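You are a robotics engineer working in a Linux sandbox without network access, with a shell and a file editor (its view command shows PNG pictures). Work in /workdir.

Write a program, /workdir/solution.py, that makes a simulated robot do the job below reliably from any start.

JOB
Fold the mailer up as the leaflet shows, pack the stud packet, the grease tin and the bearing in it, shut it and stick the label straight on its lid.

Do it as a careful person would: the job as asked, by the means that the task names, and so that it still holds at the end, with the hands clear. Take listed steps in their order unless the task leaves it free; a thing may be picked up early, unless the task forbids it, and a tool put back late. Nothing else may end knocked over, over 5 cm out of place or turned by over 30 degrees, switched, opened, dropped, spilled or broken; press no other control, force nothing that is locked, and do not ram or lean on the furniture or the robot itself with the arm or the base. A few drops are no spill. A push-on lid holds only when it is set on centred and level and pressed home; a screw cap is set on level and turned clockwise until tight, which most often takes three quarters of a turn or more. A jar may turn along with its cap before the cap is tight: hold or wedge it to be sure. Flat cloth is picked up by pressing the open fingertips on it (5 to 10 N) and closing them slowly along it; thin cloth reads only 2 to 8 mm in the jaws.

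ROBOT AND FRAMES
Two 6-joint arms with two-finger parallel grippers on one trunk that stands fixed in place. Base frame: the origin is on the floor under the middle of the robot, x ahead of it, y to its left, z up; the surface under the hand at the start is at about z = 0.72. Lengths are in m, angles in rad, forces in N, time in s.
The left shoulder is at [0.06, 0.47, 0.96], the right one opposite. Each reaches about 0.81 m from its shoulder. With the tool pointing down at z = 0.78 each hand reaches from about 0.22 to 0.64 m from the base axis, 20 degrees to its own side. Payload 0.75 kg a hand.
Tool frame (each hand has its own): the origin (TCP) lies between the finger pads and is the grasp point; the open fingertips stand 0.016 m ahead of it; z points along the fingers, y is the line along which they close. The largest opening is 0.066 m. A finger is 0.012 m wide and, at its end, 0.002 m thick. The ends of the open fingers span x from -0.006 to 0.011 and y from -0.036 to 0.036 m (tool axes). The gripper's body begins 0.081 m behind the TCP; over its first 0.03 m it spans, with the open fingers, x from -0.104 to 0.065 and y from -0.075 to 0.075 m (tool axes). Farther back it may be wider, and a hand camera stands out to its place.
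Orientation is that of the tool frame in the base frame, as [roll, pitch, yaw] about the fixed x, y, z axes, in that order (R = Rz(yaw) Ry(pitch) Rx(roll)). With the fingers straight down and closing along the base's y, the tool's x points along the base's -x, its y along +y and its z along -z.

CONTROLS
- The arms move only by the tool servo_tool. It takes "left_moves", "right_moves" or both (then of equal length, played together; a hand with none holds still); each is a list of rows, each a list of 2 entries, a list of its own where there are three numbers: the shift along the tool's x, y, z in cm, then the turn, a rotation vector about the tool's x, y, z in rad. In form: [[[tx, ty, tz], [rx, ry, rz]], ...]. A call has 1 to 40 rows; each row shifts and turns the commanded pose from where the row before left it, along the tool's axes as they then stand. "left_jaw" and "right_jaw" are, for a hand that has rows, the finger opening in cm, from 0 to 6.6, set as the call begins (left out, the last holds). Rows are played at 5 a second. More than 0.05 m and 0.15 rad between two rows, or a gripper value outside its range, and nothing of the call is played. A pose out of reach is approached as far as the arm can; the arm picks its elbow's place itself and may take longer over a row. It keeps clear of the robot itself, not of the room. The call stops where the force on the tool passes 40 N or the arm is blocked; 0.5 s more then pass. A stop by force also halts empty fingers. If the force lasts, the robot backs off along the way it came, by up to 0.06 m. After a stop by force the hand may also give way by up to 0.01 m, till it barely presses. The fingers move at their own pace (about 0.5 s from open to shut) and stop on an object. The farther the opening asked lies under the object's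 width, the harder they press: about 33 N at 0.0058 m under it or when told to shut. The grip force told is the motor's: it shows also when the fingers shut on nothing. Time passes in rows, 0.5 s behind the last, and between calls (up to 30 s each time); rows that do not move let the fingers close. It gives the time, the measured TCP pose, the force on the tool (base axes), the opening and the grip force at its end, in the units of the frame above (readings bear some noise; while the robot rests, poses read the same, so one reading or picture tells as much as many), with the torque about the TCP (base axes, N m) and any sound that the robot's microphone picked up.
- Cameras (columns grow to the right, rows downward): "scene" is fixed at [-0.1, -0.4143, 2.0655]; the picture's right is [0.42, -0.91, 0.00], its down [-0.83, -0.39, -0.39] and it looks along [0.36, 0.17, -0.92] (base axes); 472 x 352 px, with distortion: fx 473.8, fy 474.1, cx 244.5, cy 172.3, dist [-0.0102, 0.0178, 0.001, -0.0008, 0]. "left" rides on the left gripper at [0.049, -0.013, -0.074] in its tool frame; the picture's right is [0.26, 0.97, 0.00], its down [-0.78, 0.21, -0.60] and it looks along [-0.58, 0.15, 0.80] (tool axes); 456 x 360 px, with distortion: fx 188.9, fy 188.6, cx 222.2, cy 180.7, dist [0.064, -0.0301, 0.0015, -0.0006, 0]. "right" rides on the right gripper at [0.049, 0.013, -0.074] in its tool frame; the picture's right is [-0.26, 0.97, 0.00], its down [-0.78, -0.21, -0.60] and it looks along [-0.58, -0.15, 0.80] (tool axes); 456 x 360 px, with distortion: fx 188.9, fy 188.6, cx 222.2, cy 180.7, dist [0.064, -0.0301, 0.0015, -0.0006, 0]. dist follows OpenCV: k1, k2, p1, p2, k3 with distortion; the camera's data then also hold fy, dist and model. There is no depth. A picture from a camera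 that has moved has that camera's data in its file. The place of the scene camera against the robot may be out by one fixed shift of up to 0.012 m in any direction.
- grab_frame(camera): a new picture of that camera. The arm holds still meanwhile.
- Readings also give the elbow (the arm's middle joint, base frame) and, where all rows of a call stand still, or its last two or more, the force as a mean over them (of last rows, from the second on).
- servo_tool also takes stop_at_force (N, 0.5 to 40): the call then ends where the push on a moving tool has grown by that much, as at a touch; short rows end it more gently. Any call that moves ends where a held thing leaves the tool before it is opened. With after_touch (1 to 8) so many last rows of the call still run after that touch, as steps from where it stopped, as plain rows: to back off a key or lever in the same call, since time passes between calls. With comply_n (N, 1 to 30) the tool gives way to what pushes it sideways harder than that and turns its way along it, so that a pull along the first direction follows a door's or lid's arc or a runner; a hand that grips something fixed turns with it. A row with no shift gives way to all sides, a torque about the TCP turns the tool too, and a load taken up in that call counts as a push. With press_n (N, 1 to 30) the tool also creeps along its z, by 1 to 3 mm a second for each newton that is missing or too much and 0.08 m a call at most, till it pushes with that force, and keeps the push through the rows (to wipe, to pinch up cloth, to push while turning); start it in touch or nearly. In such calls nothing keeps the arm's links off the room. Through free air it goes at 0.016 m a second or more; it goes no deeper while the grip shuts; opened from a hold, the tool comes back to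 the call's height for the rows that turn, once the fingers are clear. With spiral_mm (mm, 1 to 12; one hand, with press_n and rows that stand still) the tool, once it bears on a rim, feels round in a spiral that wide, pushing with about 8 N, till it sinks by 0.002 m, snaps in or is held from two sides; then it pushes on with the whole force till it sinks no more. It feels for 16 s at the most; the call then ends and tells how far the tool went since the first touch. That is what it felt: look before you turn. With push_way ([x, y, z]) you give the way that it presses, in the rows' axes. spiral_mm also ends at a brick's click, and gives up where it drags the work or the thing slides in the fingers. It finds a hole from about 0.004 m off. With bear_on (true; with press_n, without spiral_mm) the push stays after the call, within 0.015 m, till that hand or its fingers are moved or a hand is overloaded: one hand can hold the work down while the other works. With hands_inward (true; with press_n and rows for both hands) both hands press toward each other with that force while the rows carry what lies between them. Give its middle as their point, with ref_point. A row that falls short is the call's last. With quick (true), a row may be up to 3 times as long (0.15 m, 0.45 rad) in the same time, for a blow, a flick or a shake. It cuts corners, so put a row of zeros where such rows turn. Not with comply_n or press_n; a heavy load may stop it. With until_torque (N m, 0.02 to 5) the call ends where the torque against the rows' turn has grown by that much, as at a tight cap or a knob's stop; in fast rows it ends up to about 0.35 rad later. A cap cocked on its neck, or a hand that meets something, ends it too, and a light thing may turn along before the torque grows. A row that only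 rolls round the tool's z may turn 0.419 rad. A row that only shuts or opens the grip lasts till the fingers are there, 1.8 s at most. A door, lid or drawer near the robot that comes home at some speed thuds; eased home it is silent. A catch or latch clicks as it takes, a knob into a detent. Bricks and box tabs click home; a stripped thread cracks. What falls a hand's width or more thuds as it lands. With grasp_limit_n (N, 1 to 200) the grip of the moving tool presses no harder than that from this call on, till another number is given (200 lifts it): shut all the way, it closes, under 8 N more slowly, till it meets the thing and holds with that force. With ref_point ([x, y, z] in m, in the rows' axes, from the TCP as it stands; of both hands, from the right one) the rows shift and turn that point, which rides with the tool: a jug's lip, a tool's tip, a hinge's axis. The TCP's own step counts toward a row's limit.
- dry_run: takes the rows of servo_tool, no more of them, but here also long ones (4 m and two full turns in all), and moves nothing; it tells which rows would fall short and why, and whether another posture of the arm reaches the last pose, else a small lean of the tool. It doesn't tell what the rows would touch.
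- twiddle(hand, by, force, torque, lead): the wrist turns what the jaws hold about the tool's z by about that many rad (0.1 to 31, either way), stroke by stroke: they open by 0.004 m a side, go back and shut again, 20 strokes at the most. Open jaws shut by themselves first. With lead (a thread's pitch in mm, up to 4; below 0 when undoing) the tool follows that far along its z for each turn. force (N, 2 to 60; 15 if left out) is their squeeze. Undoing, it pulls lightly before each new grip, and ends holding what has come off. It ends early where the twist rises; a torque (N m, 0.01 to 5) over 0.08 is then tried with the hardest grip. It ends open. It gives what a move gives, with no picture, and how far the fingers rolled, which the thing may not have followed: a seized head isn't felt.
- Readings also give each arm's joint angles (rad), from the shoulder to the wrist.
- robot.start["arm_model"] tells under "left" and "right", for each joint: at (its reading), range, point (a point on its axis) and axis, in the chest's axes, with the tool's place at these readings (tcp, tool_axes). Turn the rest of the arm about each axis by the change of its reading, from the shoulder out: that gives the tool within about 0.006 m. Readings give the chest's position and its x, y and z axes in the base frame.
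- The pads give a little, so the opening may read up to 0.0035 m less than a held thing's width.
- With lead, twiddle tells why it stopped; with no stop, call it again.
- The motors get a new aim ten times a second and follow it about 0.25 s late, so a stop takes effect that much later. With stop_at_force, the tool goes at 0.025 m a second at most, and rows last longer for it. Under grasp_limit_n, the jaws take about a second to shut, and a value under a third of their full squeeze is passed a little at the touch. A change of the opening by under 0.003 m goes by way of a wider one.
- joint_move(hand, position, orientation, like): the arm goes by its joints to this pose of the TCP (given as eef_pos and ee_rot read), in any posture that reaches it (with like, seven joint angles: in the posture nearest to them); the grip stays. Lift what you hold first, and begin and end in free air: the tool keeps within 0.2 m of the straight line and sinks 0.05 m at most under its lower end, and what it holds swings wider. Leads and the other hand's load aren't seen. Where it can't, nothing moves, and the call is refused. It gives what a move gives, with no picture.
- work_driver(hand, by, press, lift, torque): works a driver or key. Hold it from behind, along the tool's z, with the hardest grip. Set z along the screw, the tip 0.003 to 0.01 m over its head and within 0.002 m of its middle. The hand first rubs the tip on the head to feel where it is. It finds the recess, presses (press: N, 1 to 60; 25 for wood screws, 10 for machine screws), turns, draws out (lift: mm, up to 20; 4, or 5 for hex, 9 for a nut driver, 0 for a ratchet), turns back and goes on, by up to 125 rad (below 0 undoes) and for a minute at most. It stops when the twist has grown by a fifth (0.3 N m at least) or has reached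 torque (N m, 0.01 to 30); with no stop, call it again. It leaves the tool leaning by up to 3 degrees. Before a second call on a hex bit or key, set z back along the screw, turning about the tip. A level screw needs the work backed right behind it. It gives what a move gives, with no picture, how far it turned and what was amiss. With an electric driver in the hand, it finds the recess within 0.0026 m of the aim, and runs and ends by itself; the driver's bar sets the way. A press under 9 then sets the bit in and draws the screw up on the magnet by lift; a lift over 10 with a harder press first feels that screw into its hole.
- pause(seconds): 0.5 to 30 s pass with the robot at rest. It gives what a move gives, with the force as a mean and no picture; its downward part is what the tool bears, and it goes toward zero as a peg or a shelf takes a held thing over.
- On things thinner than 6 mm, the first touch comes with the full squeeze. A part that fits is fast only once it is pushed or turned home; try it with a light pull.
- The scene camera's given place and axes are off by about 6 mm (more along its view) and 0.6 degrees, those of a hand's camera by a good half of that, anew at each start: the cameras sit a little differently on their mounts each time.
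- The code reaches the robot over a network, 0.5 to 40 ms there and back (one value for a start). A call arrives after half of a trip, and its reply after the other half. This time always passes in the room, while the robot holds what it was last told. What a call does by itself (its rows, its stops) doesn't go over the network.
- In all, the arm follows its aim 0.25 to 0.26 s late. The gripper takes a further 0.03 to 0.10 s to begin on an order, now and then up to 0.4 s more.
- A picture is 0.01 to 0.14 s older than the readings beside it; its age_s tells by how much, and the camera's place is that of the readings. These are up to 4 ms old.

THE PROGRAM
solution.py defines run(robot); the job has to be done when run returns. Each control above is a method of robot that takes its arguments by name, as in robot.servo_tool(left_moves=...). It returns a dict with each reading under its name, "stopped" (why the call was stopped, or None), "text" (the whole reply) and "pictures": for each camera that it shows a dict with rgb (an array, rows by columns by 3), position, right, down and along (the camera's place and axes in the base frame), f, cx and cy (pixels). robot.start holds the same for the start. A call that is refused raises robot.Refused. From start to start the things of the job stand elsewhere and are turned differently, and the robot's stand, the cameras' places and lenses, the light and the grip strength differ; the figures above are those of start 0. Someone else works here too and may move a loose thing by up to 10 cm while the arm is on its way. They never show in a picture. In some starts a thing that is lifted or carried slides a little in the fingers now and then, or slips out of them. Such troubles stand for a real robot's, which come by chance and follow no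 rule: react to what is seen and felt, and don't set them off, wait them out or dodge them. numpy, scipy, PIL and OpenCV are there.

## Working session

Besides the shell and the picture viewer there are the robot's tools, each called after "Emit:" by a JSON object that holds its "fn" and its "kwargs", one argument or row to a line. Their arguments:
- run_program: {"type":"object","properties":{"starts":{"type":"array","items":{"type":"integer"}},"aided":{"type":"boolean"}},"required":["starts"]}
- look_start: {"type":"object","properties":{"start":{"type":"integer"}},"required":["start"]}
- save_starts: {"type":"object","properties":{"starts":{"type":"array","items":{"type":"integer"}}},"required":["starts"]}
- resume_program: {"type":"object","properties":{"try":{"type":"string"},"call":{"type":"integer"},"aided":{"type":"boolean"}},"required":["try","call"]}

Start 0 reads:
time: 0.0
left_eef_pos: [0.2819, 0.0643, 1.0416]
left_ee_rot: [3.121, -0.011, 3.138]
left_ft_force: [-1.0, -0.3, -0.4]
left_ft_torque: [0.03, 0.02, -0.01]
left_opening: 0.066
left_grip_force: 0.1
left_joint angles: [1.07, 0.386, 0.0, 1.098, 0.0, 1.681, 1.065]
left_elbow: [0.1414, 0.3226, 1.2132]
right_eef_pos: [0.3561, -0.2971, 1.0482]
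right_ee_rot: [-3.132, -0.016, -3.138]
right_ft_force: [0.3, -1.0, -0.5]
right_ft_torque: [0.01, -0.01, -0.01]
right_opening: 0.066
right_grip_force: 0.1
right_joint angles: [0.529, -0.042, 0.0, 1.66, 0.0, 1.543, 0.524]
right_elbow: [0.0998, -0.4451, 1.263]
chest position: [-0.0001, -0.0, 0.96]
chest axes: [[1.0, 0.0, 0.0], [0.0, 1.0, 0.0], [0.0, 0.0, 1.0]]
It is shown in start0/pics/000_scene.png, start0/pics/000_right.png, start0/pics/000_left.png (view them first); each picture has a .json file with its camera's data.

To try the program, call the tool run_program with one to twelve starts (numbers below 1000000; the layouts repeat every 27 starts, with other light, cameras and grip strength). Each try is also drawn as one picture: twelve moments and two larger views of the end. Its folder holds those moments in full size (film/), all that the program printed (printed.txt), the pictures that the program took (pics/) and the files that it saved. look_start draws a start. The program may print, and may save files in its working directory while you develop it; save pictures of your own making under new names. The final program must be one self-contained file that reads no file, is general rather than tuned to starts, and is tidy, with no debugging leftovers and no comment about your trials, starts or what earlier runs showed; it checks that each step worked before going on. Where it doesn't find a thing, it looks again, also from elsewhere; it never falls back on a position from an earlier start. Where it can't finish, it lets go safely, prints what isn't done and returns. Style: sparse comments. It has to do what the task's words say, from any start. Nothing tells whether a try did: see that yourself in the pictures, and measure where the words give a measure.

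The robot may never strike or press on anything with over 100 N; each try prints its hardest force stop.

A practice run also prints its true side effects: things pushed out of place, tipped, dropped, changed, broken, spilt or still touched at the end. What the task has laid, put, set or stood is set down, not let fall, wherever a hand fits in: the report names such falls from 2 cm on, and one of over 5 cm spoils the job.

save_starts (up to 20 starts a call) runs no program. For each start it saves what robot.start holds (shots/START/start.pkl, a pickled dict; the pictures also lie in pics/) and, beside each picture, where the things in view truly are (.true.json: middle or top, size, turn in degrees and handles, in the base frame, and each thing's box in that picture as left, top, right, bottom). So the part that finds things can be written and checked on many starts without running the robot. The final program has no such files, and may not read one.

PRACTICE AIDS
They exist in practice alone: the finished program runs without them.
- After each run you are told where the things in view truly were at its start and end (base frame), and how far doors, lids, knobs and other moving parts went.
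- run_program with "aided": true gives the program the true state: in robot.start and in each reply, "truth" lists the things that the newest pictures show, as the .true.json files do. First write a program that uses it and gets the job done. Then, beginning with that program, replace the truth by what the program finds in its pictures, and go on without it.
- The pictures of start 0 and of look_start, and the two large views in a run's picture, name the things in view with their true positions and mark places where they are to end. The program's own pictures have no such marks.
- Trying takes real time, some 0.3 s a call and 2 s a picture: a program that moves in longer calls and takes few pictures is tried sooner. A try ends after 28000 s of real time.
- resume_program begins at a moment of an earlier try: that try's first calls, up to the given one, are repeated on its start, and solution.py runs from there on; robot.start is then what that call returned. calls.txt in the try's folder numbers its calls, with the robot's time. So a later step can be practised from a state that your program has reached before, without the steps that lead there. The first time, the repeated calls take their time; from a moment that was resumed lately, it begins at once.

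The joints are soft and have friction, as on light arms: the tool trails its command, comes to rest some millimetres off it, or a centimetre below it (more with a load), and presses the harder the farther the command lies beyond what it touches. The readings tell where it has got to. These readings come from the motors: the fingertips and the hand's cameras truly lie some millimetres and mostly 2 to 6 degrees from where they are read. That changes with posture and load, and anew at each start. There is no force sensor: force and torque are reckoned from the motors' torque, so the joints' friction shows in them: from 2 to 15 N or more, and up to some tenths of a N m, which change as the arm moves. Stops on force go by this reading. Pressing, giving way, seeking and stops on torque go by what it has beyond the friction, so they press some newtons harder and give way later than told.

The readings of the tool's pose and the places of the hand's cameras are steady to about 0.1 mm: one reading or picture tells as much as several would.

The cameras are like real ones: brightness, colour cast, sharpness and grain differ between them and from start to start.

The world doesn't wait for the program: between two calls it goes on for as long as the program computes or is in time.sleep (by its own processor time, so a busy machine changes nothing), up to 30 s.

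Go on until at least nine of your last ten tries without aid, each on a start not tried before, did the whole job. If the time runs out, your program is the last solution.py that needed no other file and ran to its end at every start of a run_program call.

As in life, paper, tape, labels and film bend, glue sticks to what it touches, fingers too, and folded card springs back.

```bash
cd /workdir; ls -laR . | head -50; for f in start0/pics/*.json; do echo $f; cat $f; echo; done; nproc; free -g; python3 -V
```

```text
.:
total 16
drwxr-xr-x  4 agent agent 4096 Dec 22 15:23 .
drwxr-xr-x 22 root  root  4096 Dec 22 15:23 ..
drwxr-xr-x  2 agent agent 4096 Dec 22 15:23 pics
drwxr-xr-x  3 agent agent 4096 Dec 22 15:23 start0

./pics:
total 8
drwxr-xr-x 2 agent agent 4096 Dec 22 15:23 .
drwxr-xr-x 4 agent agent 4096 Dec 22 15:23 ..

./start0:
total 12
drwxr-xr-x 3 agent agent 4096 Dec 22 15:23 .
drwxr-xr-x 4 agent agent 4096 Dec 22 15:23 ..
drwxr-xr-x 2 agent agent 4096 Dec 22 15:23 pics

./start0/pics:
total 668
drwxr-xr-x 2 agent agent   4096 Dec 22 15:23 .
drwxr-xr-x 3 agent agent   4096 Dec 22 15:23 ..
-rw-r--r-- 1 agent agent    276 Jan  1  1970 000_left.json
-rw-r--r-- 1 agent agent 215703 Jan  1  1970 000_left.png
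-rw-r--r-- 1 agent agent    278 Jan  1  1970 000_right.json
-rw-r--r-- 1 agent agent 216502 Jan  1  1970 000_right.png
-rw-r--r-- 1 agent agent    275 Jan  1  1970 000_scene.json
-rw-r--r-- 1 agent agent 229109 Jan  1  1970 000_scene.png
start0/pics/000_left.json
{"position": [0.2346, 0.0504, 1.1154], "right": [-0.2505, 0.9679, 0.0237], "down": [0.7839, 0.1884, 0.5916], "along": [0.5681, 0.1669, -0.8058], "f": 188.9, "cx": 222.2, "cy": 180.7, "fy": 188.6, "dist": [0.064, -0.0301, 0.0015, -0.0006, 0], "model": "radial", "age_s": 0.041}
start0/pics/000_right.json
{"position": [0.3087, -0.2844, 1.1223], "right": [0.2536, 0.9673, -0.0126], "down": [0.7865, -0.1985, 0.5849], "along": [0.5633, -0.1582, -0.811], "f": 188.9, "cx": 222.2, "cy": 180.7, "fy": 188.6, "dist": [0.064, -0.0301, 0.0015, -0.0006, 0], "model": "radial", "age_s": 0.041}
start0/pics/000_scene.json
{"position": [-0.1, -0.4143, 2.0655], "right": [0.4215, -0.9069, 0.0], "down": [-0.8338, -0.3875, -0.3932], "along": [0.3566, 0.1657, -0.9194], "f": 473.8, "cx": 244.5, "cy": 172.3, "fy": 474.1, "dist": [-0.0102, 0.0178, 0.001, -0.0008, 0], "model": "radial", "age_s": 0.099}
2
               total        used        free      shared  buff/cache   available
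Mem:               3           0           3           0           0           3
Swap:              0           0           0
Python 3.13.15
```

View /workdir/start0/pics/000_scene.png

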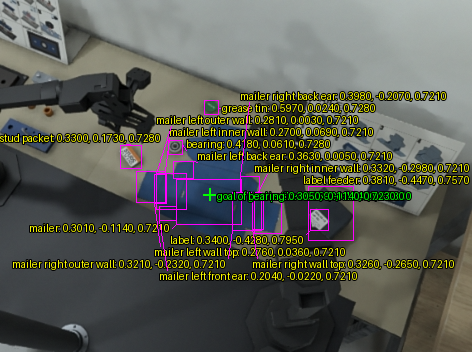

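View /workdir/start0/pics/000_right.png

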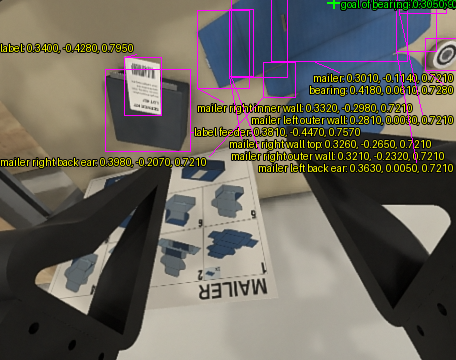

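View /workdir/start0/pics/000_left.png

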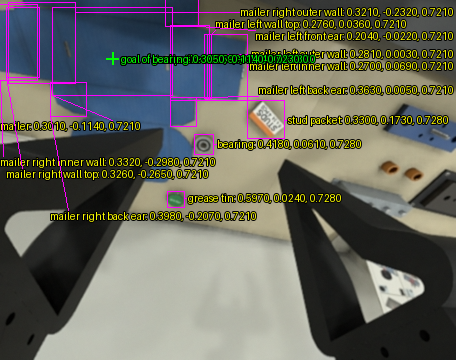

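Emit:
{"fn": "save_starts", "kwargs": {
  "starts": [0,1,2,3,4,5,6,7,8,9,10,11,12,13,14,15,16,17,18,19]
}}

```text
shots/0: start.pkl, pics/000_scene.true.json, pics/000_right.true.json, pics/000_left.true.json
shots/1: start.pkl, pics/000_scene.true.json, pics/000_right.true.json, pics/000_left.true.json
shots/2: start.pkl, pics/000_scene.true.json, pics/000_right.true.json, pics/000_left.true.json
shots/3: start.pkl, pics/000_scene.true.json, pics/000_right.true.json, pics/000_left.true.json
shots/4: start.pkl, pics/000_scene.true.json, pics/000_right.true.json, pics/000_left.true.json
shots/5: start.pkl, pics/000_scene.true.json, pics/000_right.true.json, pics/000_left.true.json
shots/6: start.pkl, pics/000_scene.true.json, pics/000_right.true.json, pics/000_left.true.json
shots/7: start.pkl, pics/000_scene.true.json, pics/000_right.true.json, pics/000_left.true.json
shots/8: start.pkl, pics/000_scene.true.json, pics/000_right.true.json, pics/000_left.true.json
shots/9: start.pkl, pics/000_scene.true.json, pics/000_right.true.json, pics/000_left.true.json
shots/10: start.pkl, pics/000_scene.true.json, pics/000_right.true.json, pics/000_left.true.json
shots/11: start.pkl, pics/000_scene.true.json, pics/000_right.true.json, pics/000_left.true.json
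shots/12: start.pkl, pics/000_scene.true.json, pics/000_right.true.json, pics/000_left.true.json
shots/13: start.pkl, pics/000_scene.true.json, pics/000_right.true.json, pics/000_left.true.json
shots/14: start.pkl, pics/000_scene.true.json, pics/000_right.true.json, pics/000_left.true.json
shots/15: start.pkl, pics/000_scene.true.json, pics/000_right.true.json, pics/000_left.true.json
shots/16: start.pkl, pics/000_scene.true.json, pics/000_right.true.json, pics/000_left.true.json
shots/17: start.pkl, pics/000_scene.true.json, pics/000_right.true.json, pics/000_left.true.json
shots/18: start.pkl, pics/000_scene.true.json, pics/000_right.true.json, pics/000_left.true.json
shots/19: start.pkl, pics/000_scene.true.json, pics/000_right.true.json, pics/000_left.true.json
```

```bash
cd /workdir; ls -la shots/0 shots/0/pics; cat shots/0/pics/000_scene.true.json; echo; python3 -c "
import pickle
s=pickle.load(open('shots/0/start.pkl','rb'))
for k,v in s.items():
    if k=='pictures':
        for c,p in v.items():
            print(c,{a:(b if a!='rgb' else b.shape) for a,b in p.items()})
    else: print(k,v)
"; pip list 2>/dev/null
```

```text
shots/0:
total 1468
drwxr-xr-x  3 agent agent    4096 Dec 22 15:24 .
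drwxr-xr-x 22 agent agent    4096 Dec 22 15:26 ..
drwxr-xr-x  2 agent agent    4096 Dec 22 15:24 pics
-rw-r--r--  1 agent agent 1488346 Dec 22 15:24 start.pkl

shots/0/pics:
total 632
drwxr-xr-x 2 agent agent   4096 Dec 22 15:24 .
drwxr-xr-x 3 agent agent   4096 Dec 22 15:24 ..
-rw-r--r-- 1 agent agent    276 Jan  1  1970 000_left.json
-rw-r--r-- 1 agent agent 193378 Jan  1  1970 000_left.png
-rw-r--r-- 1 agent agent   3172 Jan  1  1970 000_left.true.json
-rw-r--r-- 1 agent agent    278 Jan  1  1970 000_right.json
-rw-r--r-- 1 agent agent 203825 Jan  1  1970 000_right.png
-rw-r--r-- 1 agent agent   3098 Jan  1  1970 000_right.true.json
-rw-r--r-- 1 agent agent    275 Jan  1  1970 000_scene.json
-rw-r--r-- 1 agent agent 209463 Jan  1  1970 000_scene.png
-rw-r--r-- 1 agent agent   3259 Jan  1  1970 000_scene.true.json
{"time_s": 0.0, "things": [{"name": "mailer", "centre": [0.301, -0.114, 0.721], "size": [0.176, 0.103, 0.003], "yaw": -81.0, "tilt": 0, "foot_top_z": [0.72, 0.723], "box": [176, 179, 241, 224]}, {"name": "stud packet", "centre": [0.33, 0.173, 0.728], "size": [0.07, 0.036, 0.016], "yaw": -118.0, "tilt": 0, "foot_top_z": [0.72, 0.736], "box": [120, 145, 141, 168]}, {"name": "mailer inside", "top": [0.305, -0.114, 0.723], "size": [0.132, 0.076], "yaw": -81.0}, {"name": "grease tin", "centre": [0.597, 0.024, 0.728], "size": [0.045, 0.045, 0.016], "yaw": -102.0, "tilt": 0, "foot_top_z": [0.72, 0.736], "box": [204, 100, 218, 114]}, {"name": "bearing", "centre": [0.418, 0.061, 0.728], "size": [0.042, 0.042, 0.016], "yaw": 3.0, "tilt": 0, "foot_top_z": [0.72, 0.736], "box": [168, 140, 182, 154]}, {"name": "label", "centre": [0.34, -0.428, 0.795], "size": [0.05, 0.075, 0.0], "yaw": -114.0, "tilt": 0, "foot_top_z": [0.795, 0.796], "box": [310, 209, 328, 230]}, {"name":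 "mailer left inner wall", "centre": [0.27, 0.069, 0.721], "handles": [[0.267, 0.091, 0.721]], "moves": "turns", "axis": [0.99, 0.16, 0.0], "pivot": [0.275, 0.039, 0.721], "now": -0.0, "shut_open": [90.0, 0.0], "box": [136, 171, 165, 202]}, {"name": "mailer left wall top", "centre": [0.276, 0.036, 0.721], "moves": "turns", "axis": [0.99, 0.16, 0.0], "pivot": [0.276, 0.033, 0.721], "now": -0.0, "shut_open": [90.0, 0.0], "box": [154, 174, 166, 203]}, {"name": "mailer right inner wall", "centre": [0.332, -0.298, 0.721], "handles": [[0.335, -0.32, 0.721]], "moves": "turns", "axis": [-0.99, -0.16, 0.0], "pivot": [0.327, -0.268, 0.721], "now": -0.0, "shut_open": [90.0, 0.0], "box": [254, 199, 281, 233]}, {"name": "mailer left outer wall", "centre": [0.281, 0.003, 0.721], "moves": "turns", "axis": [0.99, 0.16, 0.0], "pivot": [0.286, -0.027, 0.721], "now": -0.0, "shut_open": [90.0, 0.0], "box": [156, 173, 186, 209]}, {"name": "label feeder", "centre": [0.381, -0.447, 0.757], "size": [0.12, 0.118, 0.075], "yaw": -114.0, "tilt": 0, "foot_top_z": [0.72, 0.795], "box": [308, 186, 353, 240]}, {"name": "mailer right wall top", "centre": [0.326, -0.265, 0.721], "moves": "turns", "axis": [-0.99, -0.16, 0.0], "pivot": [0.326, -0.262, 0.721], "now": -0.0, "shut_open": [90.0, 0.0], "box": [252, 198, 263, 229]}, {"name": "mailer right outer wall", "centre": [0.321, -0.232, 0.721], "moves": "turns", "axis": [-0.99, -0.16, 0.0], "pivot": [0.315, -0.202, 0.721], "now": -0.0, "shut_open": [90.0, 0.0], "box": [232, 192, 261, 230]}, {"name": "mailer left back ear", "centre": [0.363, 0.005, 0.721], "handles": [[0.356, 0.021, 0.721]], "moves": "turns", "axis": [0.99, 0.16, 0.0], "pivot": [0.369, -0.017, 0.721], "now": 0.0, "shut_open": [90.0, 0.0], "box": [173, 161, 193, 178]}, {"name": "mailer right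 back ear", "centre": [0.398, -0.207, 0.721], "handles": [[0.397, -0.225, 0.721]], "moves": "turns", "axis": [-0.99, -0.16, 0.0], "pivot": [0.397, -0.185, 0.721], "now": 0.0, "shut_open": [90.0, 0.0], "box": [240, 176, 259, 195]}, {"name": "mailer left front ear", "centre": [0.204, -0.022, 0.721], "handles": [[0.205, -0.004, 0.721]], "moves": "turns", "axis": [0.99, 0.16, 0.0], "pivot": [0.205, -0.044, 0.721], "now": -0.0, "shut_open": [90.0, 0.0], "box": [159, 206, 176, 220]}]}
stopped None
text time: 0.0
left_eef_pos: [0.2819, 0.0643, 1.0416]
left_ee_rot: [3.121, -0.011, 3.138]
left_ft_force: [-1.0, -0.3, -0.4]
left_ft_torque: [0.03, 0.02, -0.01]
left_opening: 0.066
left_grip_force: 0.1
left_joint angles: [1.07, 0.386, 0.0, 1.098, 0.0, 1.681, 1.065]
left_elbow: [0.1414, 0.3226, 1.2132]
right_eef_pos: [0.3561, -0.2971, 1.0482]
right_ee_rot: [-3.132, -0.016, -3.138]
right_ft_force: [0.3, -1.0, -0.5]
right_ft_torque: [0.01, -0.01, -0.01]
right_opening: 0.066
right_grip_force: 0.1
right_joint angles: [0.529, -0.042, 0.0, 1.66, 0.0, 1.543, 0.524]
right_elbow: [0.0998, -0.4451, 1.263]
chest position: [-0.0001, -0.0, 0.96]
chest axes: [[1.0, 0.0, 0.0], [0.0, 1.0, 0.0], [0.0, 0.0, 1.0]]
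time 0.0
left_eef_pos [0.2819, 0.0643, 1.0416]
left_ee_rot [3.121, -0.011, 3.138]
left_ft_force [-1.0, -0.3, -0.4]
left_ft_torque [0.03, 0.02, -0.01]
left_opening 0.066
left_grip_force 0.1
left_joint angles [1.07, 0.386, 0.0, 1.098, 0.0, 1.681, 1.065]
left_elbow [0.1414, 0.3226, 1.2132]
right_eef_pos [0.3561, -0.2971, 1.0482]
right_ee_rot [-3.132, -0.016, -3.138]
right_ft_force [0.3, -1.0, -0.5]
right_ft_torque [0.01, -0.01, -0.01]
right_opening 0.066
right_grip_force 0.1
right_joint angles [0.529, -0.042, 0.0, 1.66, 0.0, 1.543, 0.524]
right_elbow [0.0998, -0.4451, 1.263]
chest position [-0.0001, -0.0, 0.96]
chest axes [[1.0, 0.0, 0.0], [0.0, 1.0, 0.0], [0.0, 0.0, 1.0]]
scene {'position': array([-0.1   , -0.4143,  2.0655]), 'right': array([ 0.4215, -0.9069,  0.    ]), 'down': array([-0.8338, -0.3875, -0.3932]), 'along': array([ 0.3566,  0.1657, -0.9194]), 'f': 473.8, 'cx': 244.5, 'cy': 172.3, 'fy': 474.1, 'dist': array([-0.0102,  0.0178,  0.001 , -0.0008,  0.    ]), 'model': 'radial', 'age_s': 0.099, 'rgb': (352, 472, 3)}
right {'position': array([ 0.3087, -0.2844,  1.1223]), 'right': array([ 0.2536,  0.9673, -0.0126]), 'down': array([ 0.7865, -0.1985,  0.5849]), 'along': array([ 0.5633, -0.1582, -0.811 ]), 'f': 188.9, 'cx': 222.2, 'cy': 180.7, 'fy': 188.6, 'dist': array([ 0.064 , -0.0301,  0.0015, -0.0006,  0.    ]), 'model': 'radial', 'age_s': 0.041, 'rgb': (360, 456, 3)}
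left {'position': array([0.2346, 0.0504, 1.1154]), 'right': array([-0.2505,  0.9679,  0.0237]), 'down': array([0.7839, 0.1884, 0.5916]), 'along': array([ 0.5681,  0.1669, -0.8058]), 'f': 188.9, 'cx': 222.2, 'cy': 180.7, 'fy': 188.6, 'dist': array([ 0.064 , -0.0301,  0.0015, -0.0006,  0.    ]), 'model': 'radial', 'age_s': 0.041, 'rgb': (360, 456, 3)}
arm_model {'left': {'at': [1.07006, 0.38659, 0.0, 1.09764, 0.00035, 1.68093, 1.06483], 'range': [[-3.05433, 3.05433], [-1.81514, 1.22173], [0.0, 0.0], [0.03491, 3.10669], [-3.05433, 3.05433], [-1.8326, 2.19911], [-3.05433, 3.05433]], 'point': [[0.06, 0.47, -0.0481], [0.06, 0.47, 0.0], [0.06, 0.47, 0.0], [0.1408, 0.3224, 0.2554], [0.2364, 0.1476, 0.2727], [0.2843, 0.0602, 0.2814], [0.2831, 0.0624, 0.1766]], 'axis': [[0.0, 0.0, -1.0], [0.8772, 0.4801, 0.0], [0.0, 0.0, 0.0], [0.8772, 0.4801, 0.0], [-0.4783, 0.8739, -0.0865], [0.8772, 0.4801, -0.0004], [0.0117, -0.0205, 0.9997]], 'slides': [False, False, False, False, False, False, False], 'tcp': [0.282, 0.0643, 0.0817], 'tool_axes': [[-0.9999, 0.0043, 0.0109], [0.0045, 0.9998, 0.0204], [-0.0109, 0.0205, -0.9997]]}, 'right': {'at': [0.52849, -0.04119, 0.0, 1.65928, 0.00035, 1.54305, 0.52447], 'range': [[-3.05433, 3.05433], [-1.81514, 1.22173], [0.0, 0.0], [0.03491, 3.10669], [-3.05433, 3.05433], [-1.8326, 2.19911], [-3.05433, 3.05433]], 'point': [[0.06, -0.47, -0.048], [0.06, -0.47, 0.0], [0.06, -0.47, 0.0], [0.1007, -0.4462, 0.3022], [0.2732, -0.3455, 0.2928], [0.3595, -0.2951, 0.288], [0.3577, -0.2961, 0.1833]], 'axis': [[0.0, 0.0, 1.0], [-0.5042, 0.8636, 0.0], [0.0, 0.0, 0.0], [-0.5042, 0.8636, 0.0], [0.8626, 0.5037, -0.0472], [-0.5042, 0.8636, 0.0003], [-0.017, -0.0096, -0.9998]], 'slides': [False, False, False, False, False, False, False], 'tcp': [0.3562, -0.297, 0.0883], 'tool_axes':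 [[-0.9999, -0.0032, 0.0162], [-0.0034, 0.9999, -0.0095], [-0.0162, -0.0096, -0.9998]]}}
```

Emit:
{"fn": "save_starts", "kwargs": {
  "starts": [20,21,22,23,24,25,26]
}}

```text
shots/20: start.pkl, pics/000_scene.true.json, pics/000_right.true.json, pics/000_left.true.json
shots/21: start.pkl, pics/000_scene.true.json, pics/000_right.true.json, pics/000_left.true.json
shots/22: start.pkl, pics/000_scene.true.json, pics/000_right.true.json, pics/000_left.true.json
shots/23: start.pkl, pics/000_scene.true.json, pics/000_right.true.json, pics/000_left.true.json
shots/24: start.pkl, pics/000_scene.true.json, pics/000_right.true.json, pics/000_left.true.json
shots/25: start.pkl, pics/000_scene.true.json, pics/000_right.true.json, pics/000_left.true.json
shots/26: start.pkl, pics/000_scene.true.json, pics/000_right.true.json, pics/000_left.true.json
```

```bash
cd /workdir; mkdir -p v; python3 -c "
import cv2,numpy as np, json
ims=[cv2.imread(f'shots/{i}/pics/000_scene.png') for i in range(27)]
for k in range(3):
    rows=[np.hstack(ims[k*9+r*3:k*9+r*3+3]) for r in range(3)]
    cv2.imwrite(f'v/all{k}.png',np.vstack(rows))
cv2.imwrite('v/s0.png',cv2.resize(ims[0],None,fx=3,fy=3,interpolation=cv2.INTER_CUBIC))
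cv2.imwrite('v/r0.png',cv2.resize(cv2.imread('shots/0/pics/000_right.png')[::-1,::-1],None,fx=3,fy=3,interpolation=cv2.INTER_CUBIC))
for i in range(27):
    d={}
    for c in ['scene','left','right']:
        for t in json.load(open(f'shots/{i}/pics/000_{c}.true.json'))['things']: d[t['name']]=t
    print(i, ' | '.join(f\"{n} {d[n].get('centre',d[n].get('top'))} {d[n]['size']} {d[n]['yaw']}\" for n in d if 'size' in d[n]))
"; python3 -c "import mujoco" ; python3 -c "import cv2,scipy,numpy;print(cv2.__version__,scipy.__version__,numpy.__version__)"; python3 -c "import matplotlib"; which gcc g++
```

```text
0 mailer [0.301, -0.114, 0.721] [0.176, 0.103, 0.003] -81.0 | stud packet [0.33, 0.173, 0.728] [0.07, 0.036, 0.016] -118.0 | mailer inside [0.305, -0.114, 0.723] [0.132, 0.076] -81.0 | grease tin [0.597, 0.024, 0.728] [0.045, 0.045, 0.016] -102.0 | bearing [0.418, 0.061, 0.728] [0.042, 0.042, 0.016] 3.0 | label [0.34, -0.428, 0.795] [0.05, 0.075, 0.0] -114.0 | label feeder [0.381, -0.447, 0.757] [0.12, 0.118, 0.075] -114.0
1 mailer [0.423, -0.119, 0.721] [0.176, 0.103, 0.003] 144.0 | stud packet [0.329, 0.122, 0.728] [0.07, 0.036, 0.016] 27.0 | mailer inside [0.421, -0.122, 0.723] [0.132, 0.076] 144.0 | grease tin [0.534, 0.143, 0.728] [0.045, 0.045, 0.016] 141.0 | bearing [0.527, 0.051, 0.728] [0.042, 0.042, 0.016] 105.0 | label [0.251, -0.434, 0.795] [0.05, 0.075, 0.0] -124.0 | leaflet [0.553, -0.529, 0.863] [0.42, 0.145, 0.287] -87.0
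2 mailer [0.304, -0.015, 0.721] [0.176, 0.103, 0.003] -96.0 | stud packet [0.252, 0.296, 0.728] [0.07, 0.036, 0.016] -146.0 | mailer inside [0.308, -0.015, 0.723] [0.132, 0.076] -96.0 | grease tin [0.475, 0.259, 0.728] [0.045, 0.045, 0.016] -122.0 | bearing [0.42, 0.137, 0.728] [0.042, 0.042, 0.016] 145.0 | label [0.411, -0.496, 0.795] [0.05, 0.075, 0.0] -84.0
3 mailer [0.33, -0.152, 0.721] [0.176, 0.103, 0.003] -88.0 | stud packet [0.259, 0.191, 0.728] [0.07, 0.036, 0.016] -110.0 | mailer inside [0.334, -0.152, 0.723] [0.132, 0.076] -88.0 | grease tin [0.545, 0.089, 0.728] [0.045, 0.045, 0.016] 156.0 | bearing [0.472, 0.043, 0.728] [0.042, 0.042, 0.016] 2.0 | label [0.25, -0.481, 0.795] [0.05, 0.075, 0.0] -111.0 | leaflet [0.575, -0.486, 0.863] [0.42, 0.145, 0.287] -101.0
4 mailer [0.336, -0.071, 0.721] [0.176, 0.103, 0.003] -78.0 | stud packet [0.468, 0.229, 0.728] [0.07, 0.036, 0.016] 14.0 | mailer inside [0.34, -0.07, 0.723] [0.132, 0.076] -78.0 | grease tin [0.414, 0.144, 0.728] [0.045, 0.045, 0.016] -103.0 | bearing [0.295, 0.293, 0.728] [0.042, 0.042, 0.016] 21.0 | label [0.331, -0.43, 0.795] [0.05, 0.075, 0.0] -107.0
5 mailer [0.392, -0.089, 0.721] [0.176, 0.103, 0.003] -123.0 | stud packet [0.583, -0.002, 0.728] [0.07, 0.036, 0.016] 4.0 | mailer inside [0.395, -0.092, 0.723] [0.132, 0.076] -123.0 | grease tin [0.401, 0.13, 0.728] [0.045, 0.045, 0.016] -134.0 | bearing [0.351, 0.267, 0.728] [0.042, 0.042, 0.016] -124.0 | label [0.344, -0.453, 0.795] [0.05, 0.075, 0.0] -81.0 | label feeder [0.389, -0.447, 0.757] [0.12, 0.118, 0.075] -81.0
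6 mailer [0.312, -0.102, 0.721] [0.176, 0.103, 0.003] -86.0 | stud packet [0.523, 0.162, 0.728] [0.07, 0.036, 0.016] -160.0 | mailer inside [0.316, -0.101, 0.723] [0.132, 0.076] -86.0 | grease tin [0.499, 0.242, 0.728] [0.045, 0.045, 0.016] 135.0 | bearing [0.362, 0.25, 0.728] [0.042, 0.042, 0.016] -27.0 | label [0.251, -0.509, 0.795] [0.05, 0.075, 0.0] -72.0
7 mailer [0.261, -0.042, 0.721] [0.176, 0.103, 0.003] -78.0 | stud packet [0.451, 0.242, 0.728] [0.07, 0.036, 0.016] 135.0 | mailer inside [0.265, -0.041, 0.723] [0.132, 0.076] -78.0 | grease tin [0.336, 0.195, 0.728] [0.045, 0.045, 0.016] -89.0 | bearing [0.57, 0.168, 0.728] [0.042, 0.042, 0.016] -55.0 | label [0.351, -0.337, 0.795] [0.05, 0.075, 0.0] -102.0
8 mailer [0.261, -0.126, 0.721] [0.176, 0.103, 0.003] -96.0 | stud packet [0.537, 0.092, 0.728] [0.07, 0.036, 0.016] -168.0 | mailer inside [0.265, -0.127, 0.723] [0.132, 0.076] -96.0 | grease tin [0.477, 0.227, 0.728] [0.045, 0.045, 0.016] -127.0 | bearing [0.232, 0.26, 0.728] [0.042, 0.042, 0.016] 16.0 | label [0.352, -0.443, 0.795] [0.05, 0.075, 0.0] -72.0 | label feeder [0.395, -0.43, 0.757] [0.12, 0.118, 0.075] -72.0
9 mailer [0.283, -0.18, 0.721] [0.176, 0.103, 0.003] -84.0 | stud packet [0.425, 0.023, 0.728] [0.07, 0.036, 0.016] -99.0 | mailer inside [0.287, -0.18, 0.723] [0.132, 0.076] -84.0 | grease tin [0.339, 0.132, 0.728] [0.045, 0.045, 0.016] 145.0 | bearing [0.504, 0.061, 0.728] [0.042, 0.042, 0.016] 37.0 | label [0.357, -0.501, 0.795] [0.05, 0.075, 0.0] -96.0 | label feeder [0.402, -0.505, 0.757] [0.12, 0.118, 0.075] -96.0 | leaflet [0.569, -0.597, 0.863] [0.42, 0.145, 0.287] -88.0
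10 mailer [0.312, -0.095, 0.721] [0.176, 0.103, 0.003] -87.0 | stud packet [0.451, 0.245, 0.728] [0.07, 0.036, 0.016] -46.0 | mailer inside [0.316, -0.095, 0.723] [0.132, 0.076] -87.0 | grease tin [0.33, 0.248, 0.728] [0.045, 0.045, 0.016] 109.0 | bearing [0.421, 0.145, 0.728] [0.042, 0.042, 0.016] 69.0 | label [0.326, -0.479, 0.795] [0.05, 0.075, 0.0] -84.0
11 mailer [0.298, -0.155, 0.721] [0.176, 0.103, 0.003] -79.0 | stud packet [0.469, 0.091, 0.728] [0.07, 0.036, 0.016] -17.0 | mailer inside [0.302, -0.154, 0.723] [0.132, 0.076] -79.0 | grease tin [0.242, 0.089, 0.728] [0.045, 0.045, 0.016] 3.0 | bearing [0.426, 0.19, 0.728] [0.042, 0.042, 0.016] -135.0 | label [0.31, -0.472, 0.795] [0.05, 0.075, 0.0] -117.0 | label feeder [0.35, -0.493, 0.757] [0.12, 0.118, 0.075] -117.0 | leaflet [0.564, -0.476, 0.863] [0.42, 0.145, 0.287] -80.0
12 mailer [0.308, -0.155, 0.721] [0.176, 0.103, 0.003] -78.0 | stud packet [0.469, 0.206, 0.728] [0.07, 0.036, 0.016] -116.0 | mailer inside [0.312, -0.154, 0.723] [0.132, 0.076] -78.0 | grease tin [0.351, 0.119, 0.728] [0.045, 0.045, 0.016] -58.0 | bearing [0.431, 0.095, 0.728] [0.042, 0.042, 0.016] 130.0 | label [0.362, -0.467, 0.795] [0.05, 0.075, 0.0] -79.0 | label feeder [0.406, -0.458, 0.757] [0.12, 0.118, 0.075] -79.0 | leaflet [0.613, -0.481, 0.863] [0.42, 0.145, 0.287] -86.0
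13 mailer [0.292, -0.054, 0.721] [0.176, 0.103, 0.003] -95.0 | stud packet [0.295, 0.303, 0.728] [0.07, 0.036, 0.016] 55.0 | mailer inside [0.296, -0.054, 0.723] [0.132, 0.076] -95.0 | grease tin [0.346, 0.212, 0.728] [0.045, 0.045, 0.016] 116.0 | bearing [0.482, 0.184, 0.728] [0.042, 0.042, 0.016] 22.0 | label [0.421, -0.383, 0.795] [0.05, 0.075, 0.0] -94.0
14 mailer [0.318, -0.216, 0.721] [0.176, 0.103, 0.003] -79.0 | stud packet [0.334, 0.094, 0.728] [0.07, 0.036, 0.016] 142.0 | mailer inside [0.322, -0.216, 0.723] [0.132, 0.076] -79.0 | grease tin [0.509, 0.23, 0.728] [0.045, 0.045, 0.016] -134.0 | bearing [0.427, 0.039, 0.728] [0.042, 0.042, 0.016] 144.0 | label [0.236, -0.539, 0.795] [0.05, 0.075, 0.0] -98.0 | leaflet [0.535, -0.544, 0.863] [0.42, 0.145, 0.287] -89.0 | label feeder [0.281, -0.546, 0.757] [0.12, 0.118, 0.075] -98.0
15 mailer [0.261, -0.162, 0.721] [0.176, 0.103, 0.003] -85.0 | stud packet [0.302, 0.108, 0.728] [0.07, 0.036, 0.016] -105.0 | mailer inside [0.265, -0.162, 0.723] [0.132, 0.076] -85.0 | grease tin [0.415, 0.085, 0.728] [0.045, 0.045, 0.016] 38.0 | bearing [0.312, 0.191, 0.728] [0.042, 0.042, 0.016] 74.0 | label [0.295, -0.486, 0.795] [0.05, 0.075, 0.0] -88.0 | leaflet [0.566, -0.496, 0.863] [0.42, 0.145, 0.287] -92.0 | label feeder [0.34, -0.484, 0.757] [0.12, 0.118, 0.075] -88.0
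16 mailer [0.296, -0.129, 0.721] [0.176, 0.103, 0.003] -111.0 | stud packet [0.407, 0.161, 0.728] [0.07, 0.036, 0.016] 57.0 | mailer inside [0.3, -0.131, 0.723] [0.132, 0.076] -111.0 | grease tin [0.496, 0.121, 0.728] [0.045, 0.045, 0.016] 176.0 | bearing [0.561, 0.008, 0.728] [0.042, 0.042, 0.016] 85.0 | label [0.362, -0.501, 0.795] [0.05, 0.075, 0.0] -84.0
17 mailer [0.369, -0.2, 0.721] [0.176, 0.103, 0.003] -89.0 | stud packet [0.451, 0.027, 0.728] [0.07, 0.036, 0.016] 17.0 | mailer inside [0.373, -0.2, 0.723] [0.132, 0.076] -89.0 | grease tin [0.234, 0.06, 0.728] [0.045, 0.045, 0.016] -100.0 | bearing [0.361, 0.221, 0.728] [0.042, 0.042, 0.016] -126.0 | label [0.313, -0.519, 0.795] [0.05, 0.075, 0.0] -108.0 | label feeder [0.357, -0.533, 0.757] [0.12, 0.118, 0.075] -108.0
18 mailer [0.274, -0.11, 0.721] [0.176, 0.103, 0.003] -110.0 | stud packet [0.51, 0.053, 0.728] [0.07, 0.036, 0.016] 8.0 | mailer inside [0.278, -0.112, 0.723] [0.132, 0.076] -110.0 | grease tin [0.42, 0.308, 0.728] [0.045, 0.045, 0.016] -88.0 | bearing [0.242, 0.115, 0.728] [0.042, 0.042, 0.016] 168.0 | label [0.233, -0.448, 0.795] [0.05, 0.075, 0.0] -99.0
19 mailer [0.261, -0.099, 0.721] [0.176, 0.103, 0.003] -85.0 | stud packet [0.309, 0.208, 0.728] [0.07, 0.036, 0.016] 60.0 | mailer inside [0.265, -0.099, 0.723] [0.132, 0.076] -85.0 | grease tin [0.416, 0.288, 0.728] [0.045, 0.045, 0.016] 113.0 | bearing [0.429, 0.097, 0.728] [0.042, 0.042, 0.016] 108.0 | label [0.381, -0.372, 0.795] [0.05, 0.075, 0.0] -126.0
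20 mailer [0.312, -0.093, 0.721] [0.176, 0.103, 0.003] -106.0 | stud packet [0.539, 0.233, 0.728] [0.07, 0.036, 0.016] 145.0 | mailer inside [0.315, -0.094, 0.723] [0.132, 0.076] -106.0 | grease tin [0.222, 0.139, 0.728] [0.045, 0.045, 0.016] 31.0 | bearing [0.398, 0.243, 0.728] [0.042, 0.042, 0.016] -99.0 | label [0.38, -0.383, 0.795] [0.05, 0.075, 0.0] -105.0
21 mailer [0.258, -0.075, 0.721] [0.176, 0.103, 0.003] -103.0 | stud packet [0.277, 0.275, 0.728] [0.07, 0.036, 0.016] 90.0 | mailer inside [0.262, -0.076, 0.723] [0.132, 0.076] -103.0 | grease tin [0.48, 0.131, 0.728] [0.045, 0.045, 0.016] 3.0 | bearing [0.392, 0.319, 0.728] [0.042, 0.042, 0.016] 155.0 | label [0.228, -0.466, 0.795] [0.05, 0.075, 0.0] -53.0
22 mailer [0.319, -0.09, 0.721] [0.176, 0.103, 0.003] -89.0 | stud packet [0.438, 0.133, 0.728] [0.07, 0.036, 0.016] 145.0 | mailer inside [0.323, -0.09, 0.723] [0.132, 0.076] -89.0 | grease tin [0.585, 0.159, 0.728] [0.045, 0.045, 0.016] -128.0 | bearing [0.259, 0.166, 0.728] [0.042, 0.042, 0.016] 17.0 | label [0.275, -0.468, 0.795] [0.05, 0.075, 0.0] -79.0
23 mailer [0.274, -0.126, 0.721] [0.176, 0.103, 0.003] -106.0 | stud packet [0.275, 0.254, 0.728] [0.07, 0.036, 0.016] 13.0 | mailer inside [0.278, -0.128, 0.723] [0.132, 0.076] -106.0 | grease tin [0.466, 0.143, 0.728] [0.045, 0.045, 0.016] -34.0 | bearing [0.38, 0.15, 0.728] [0.042, 0.042, 0.016] -147.0 | label [0.339, -0.402, 0.795] [0.05, 0.075, 0.0] -120.0 | label feeder [0.378, -0.424, 0.757] [0.12, 0.118, 0.075] -120.0
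24 mailer [0.319, -0.187, 0.721] [0.176, 0.103, 0.003] -89.0 | stud packet [0.252, 0.126, 0.728] [0.07, 0.036, 0.016] -154.0 | mailer inside [0.323, -0.187, 0.723] [0.132, 0.076] -89.0 | grease tin [0.348, 0.083, 0.728] [0.045, 0.045, 0.016] 125.0 | bearing [0.57, 0.077, 0.728] [0.042, 0.042, 0.016] 94.0 | label [0.221, -0.482, 0.795] [0.05, 0.075, 0.0] -93.0 | leaflet [0.52, -0.549, 0.863] [0.42, 0.145, 0.287] -88.0
25 mailer [0.341, -0.088, 0.721] [0.176, 0.103, 0.003] -121.0 | stud packet [0.311, 0.148, 0.728] [0.07, 0.036, 0.016] -71.0 | mailer inside [0.344, -0.09, 0.723] [0.132, 0.076] -121.0 | grease tin [0.562, 0.012, 0.728] [0.045, 0.045, 0.016] 122.0 | bearing [0.427, 0.239, 0.728] [0.042, 0.042, 0.016] -169.0 | label [0.389, -0.446, 0.795] [0.05, 0.075, 0.0] -71.0 | label feeder [0.432, -0.431, 0.757] [0.12, 0.118, 0.075] -71.0
26 mailer [0.263, -0.113, 0.721] [0.176, 0.103, 0.003] -96.0 | stud packet [0.523, 0.064, 0.728] [0.07, 0.036, 0.016] -93.0 | mailer inside [0.267, -0.113, 0.723] [0.132, 0.076] -96.0 | grease tin [0.322, 0.217, 0.728] [0.045, 0.045, 0.016] -59.0 | bearing [0.452, 0.058, 0.728] [0.042, 0.042, 0.016] 53.0 | label [0.287, -0.48, 0.795] [0.05, 0.075, 0.0] -115.0 | leaflet [0.573, -0.496, 0.863] [0.42, 0.145, 0.287] -102.0
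4.12.0 1.16.1 2.3.5Traceback (most recent call last):
  File "<string>", line 1, in <module>
    import matplotlib
ModuleNotFoundError: No module named 'matplotlib'
which: no gcc in (/usr/local/sbin:/usr/local/bin:/usr/sbin:/usr/bin:/sbin:/bin)
which: no g++ in (/usr/local/sbin:/usr/local/bin:/usr/sbin:/usr/bin:/sbin:/bin)
```

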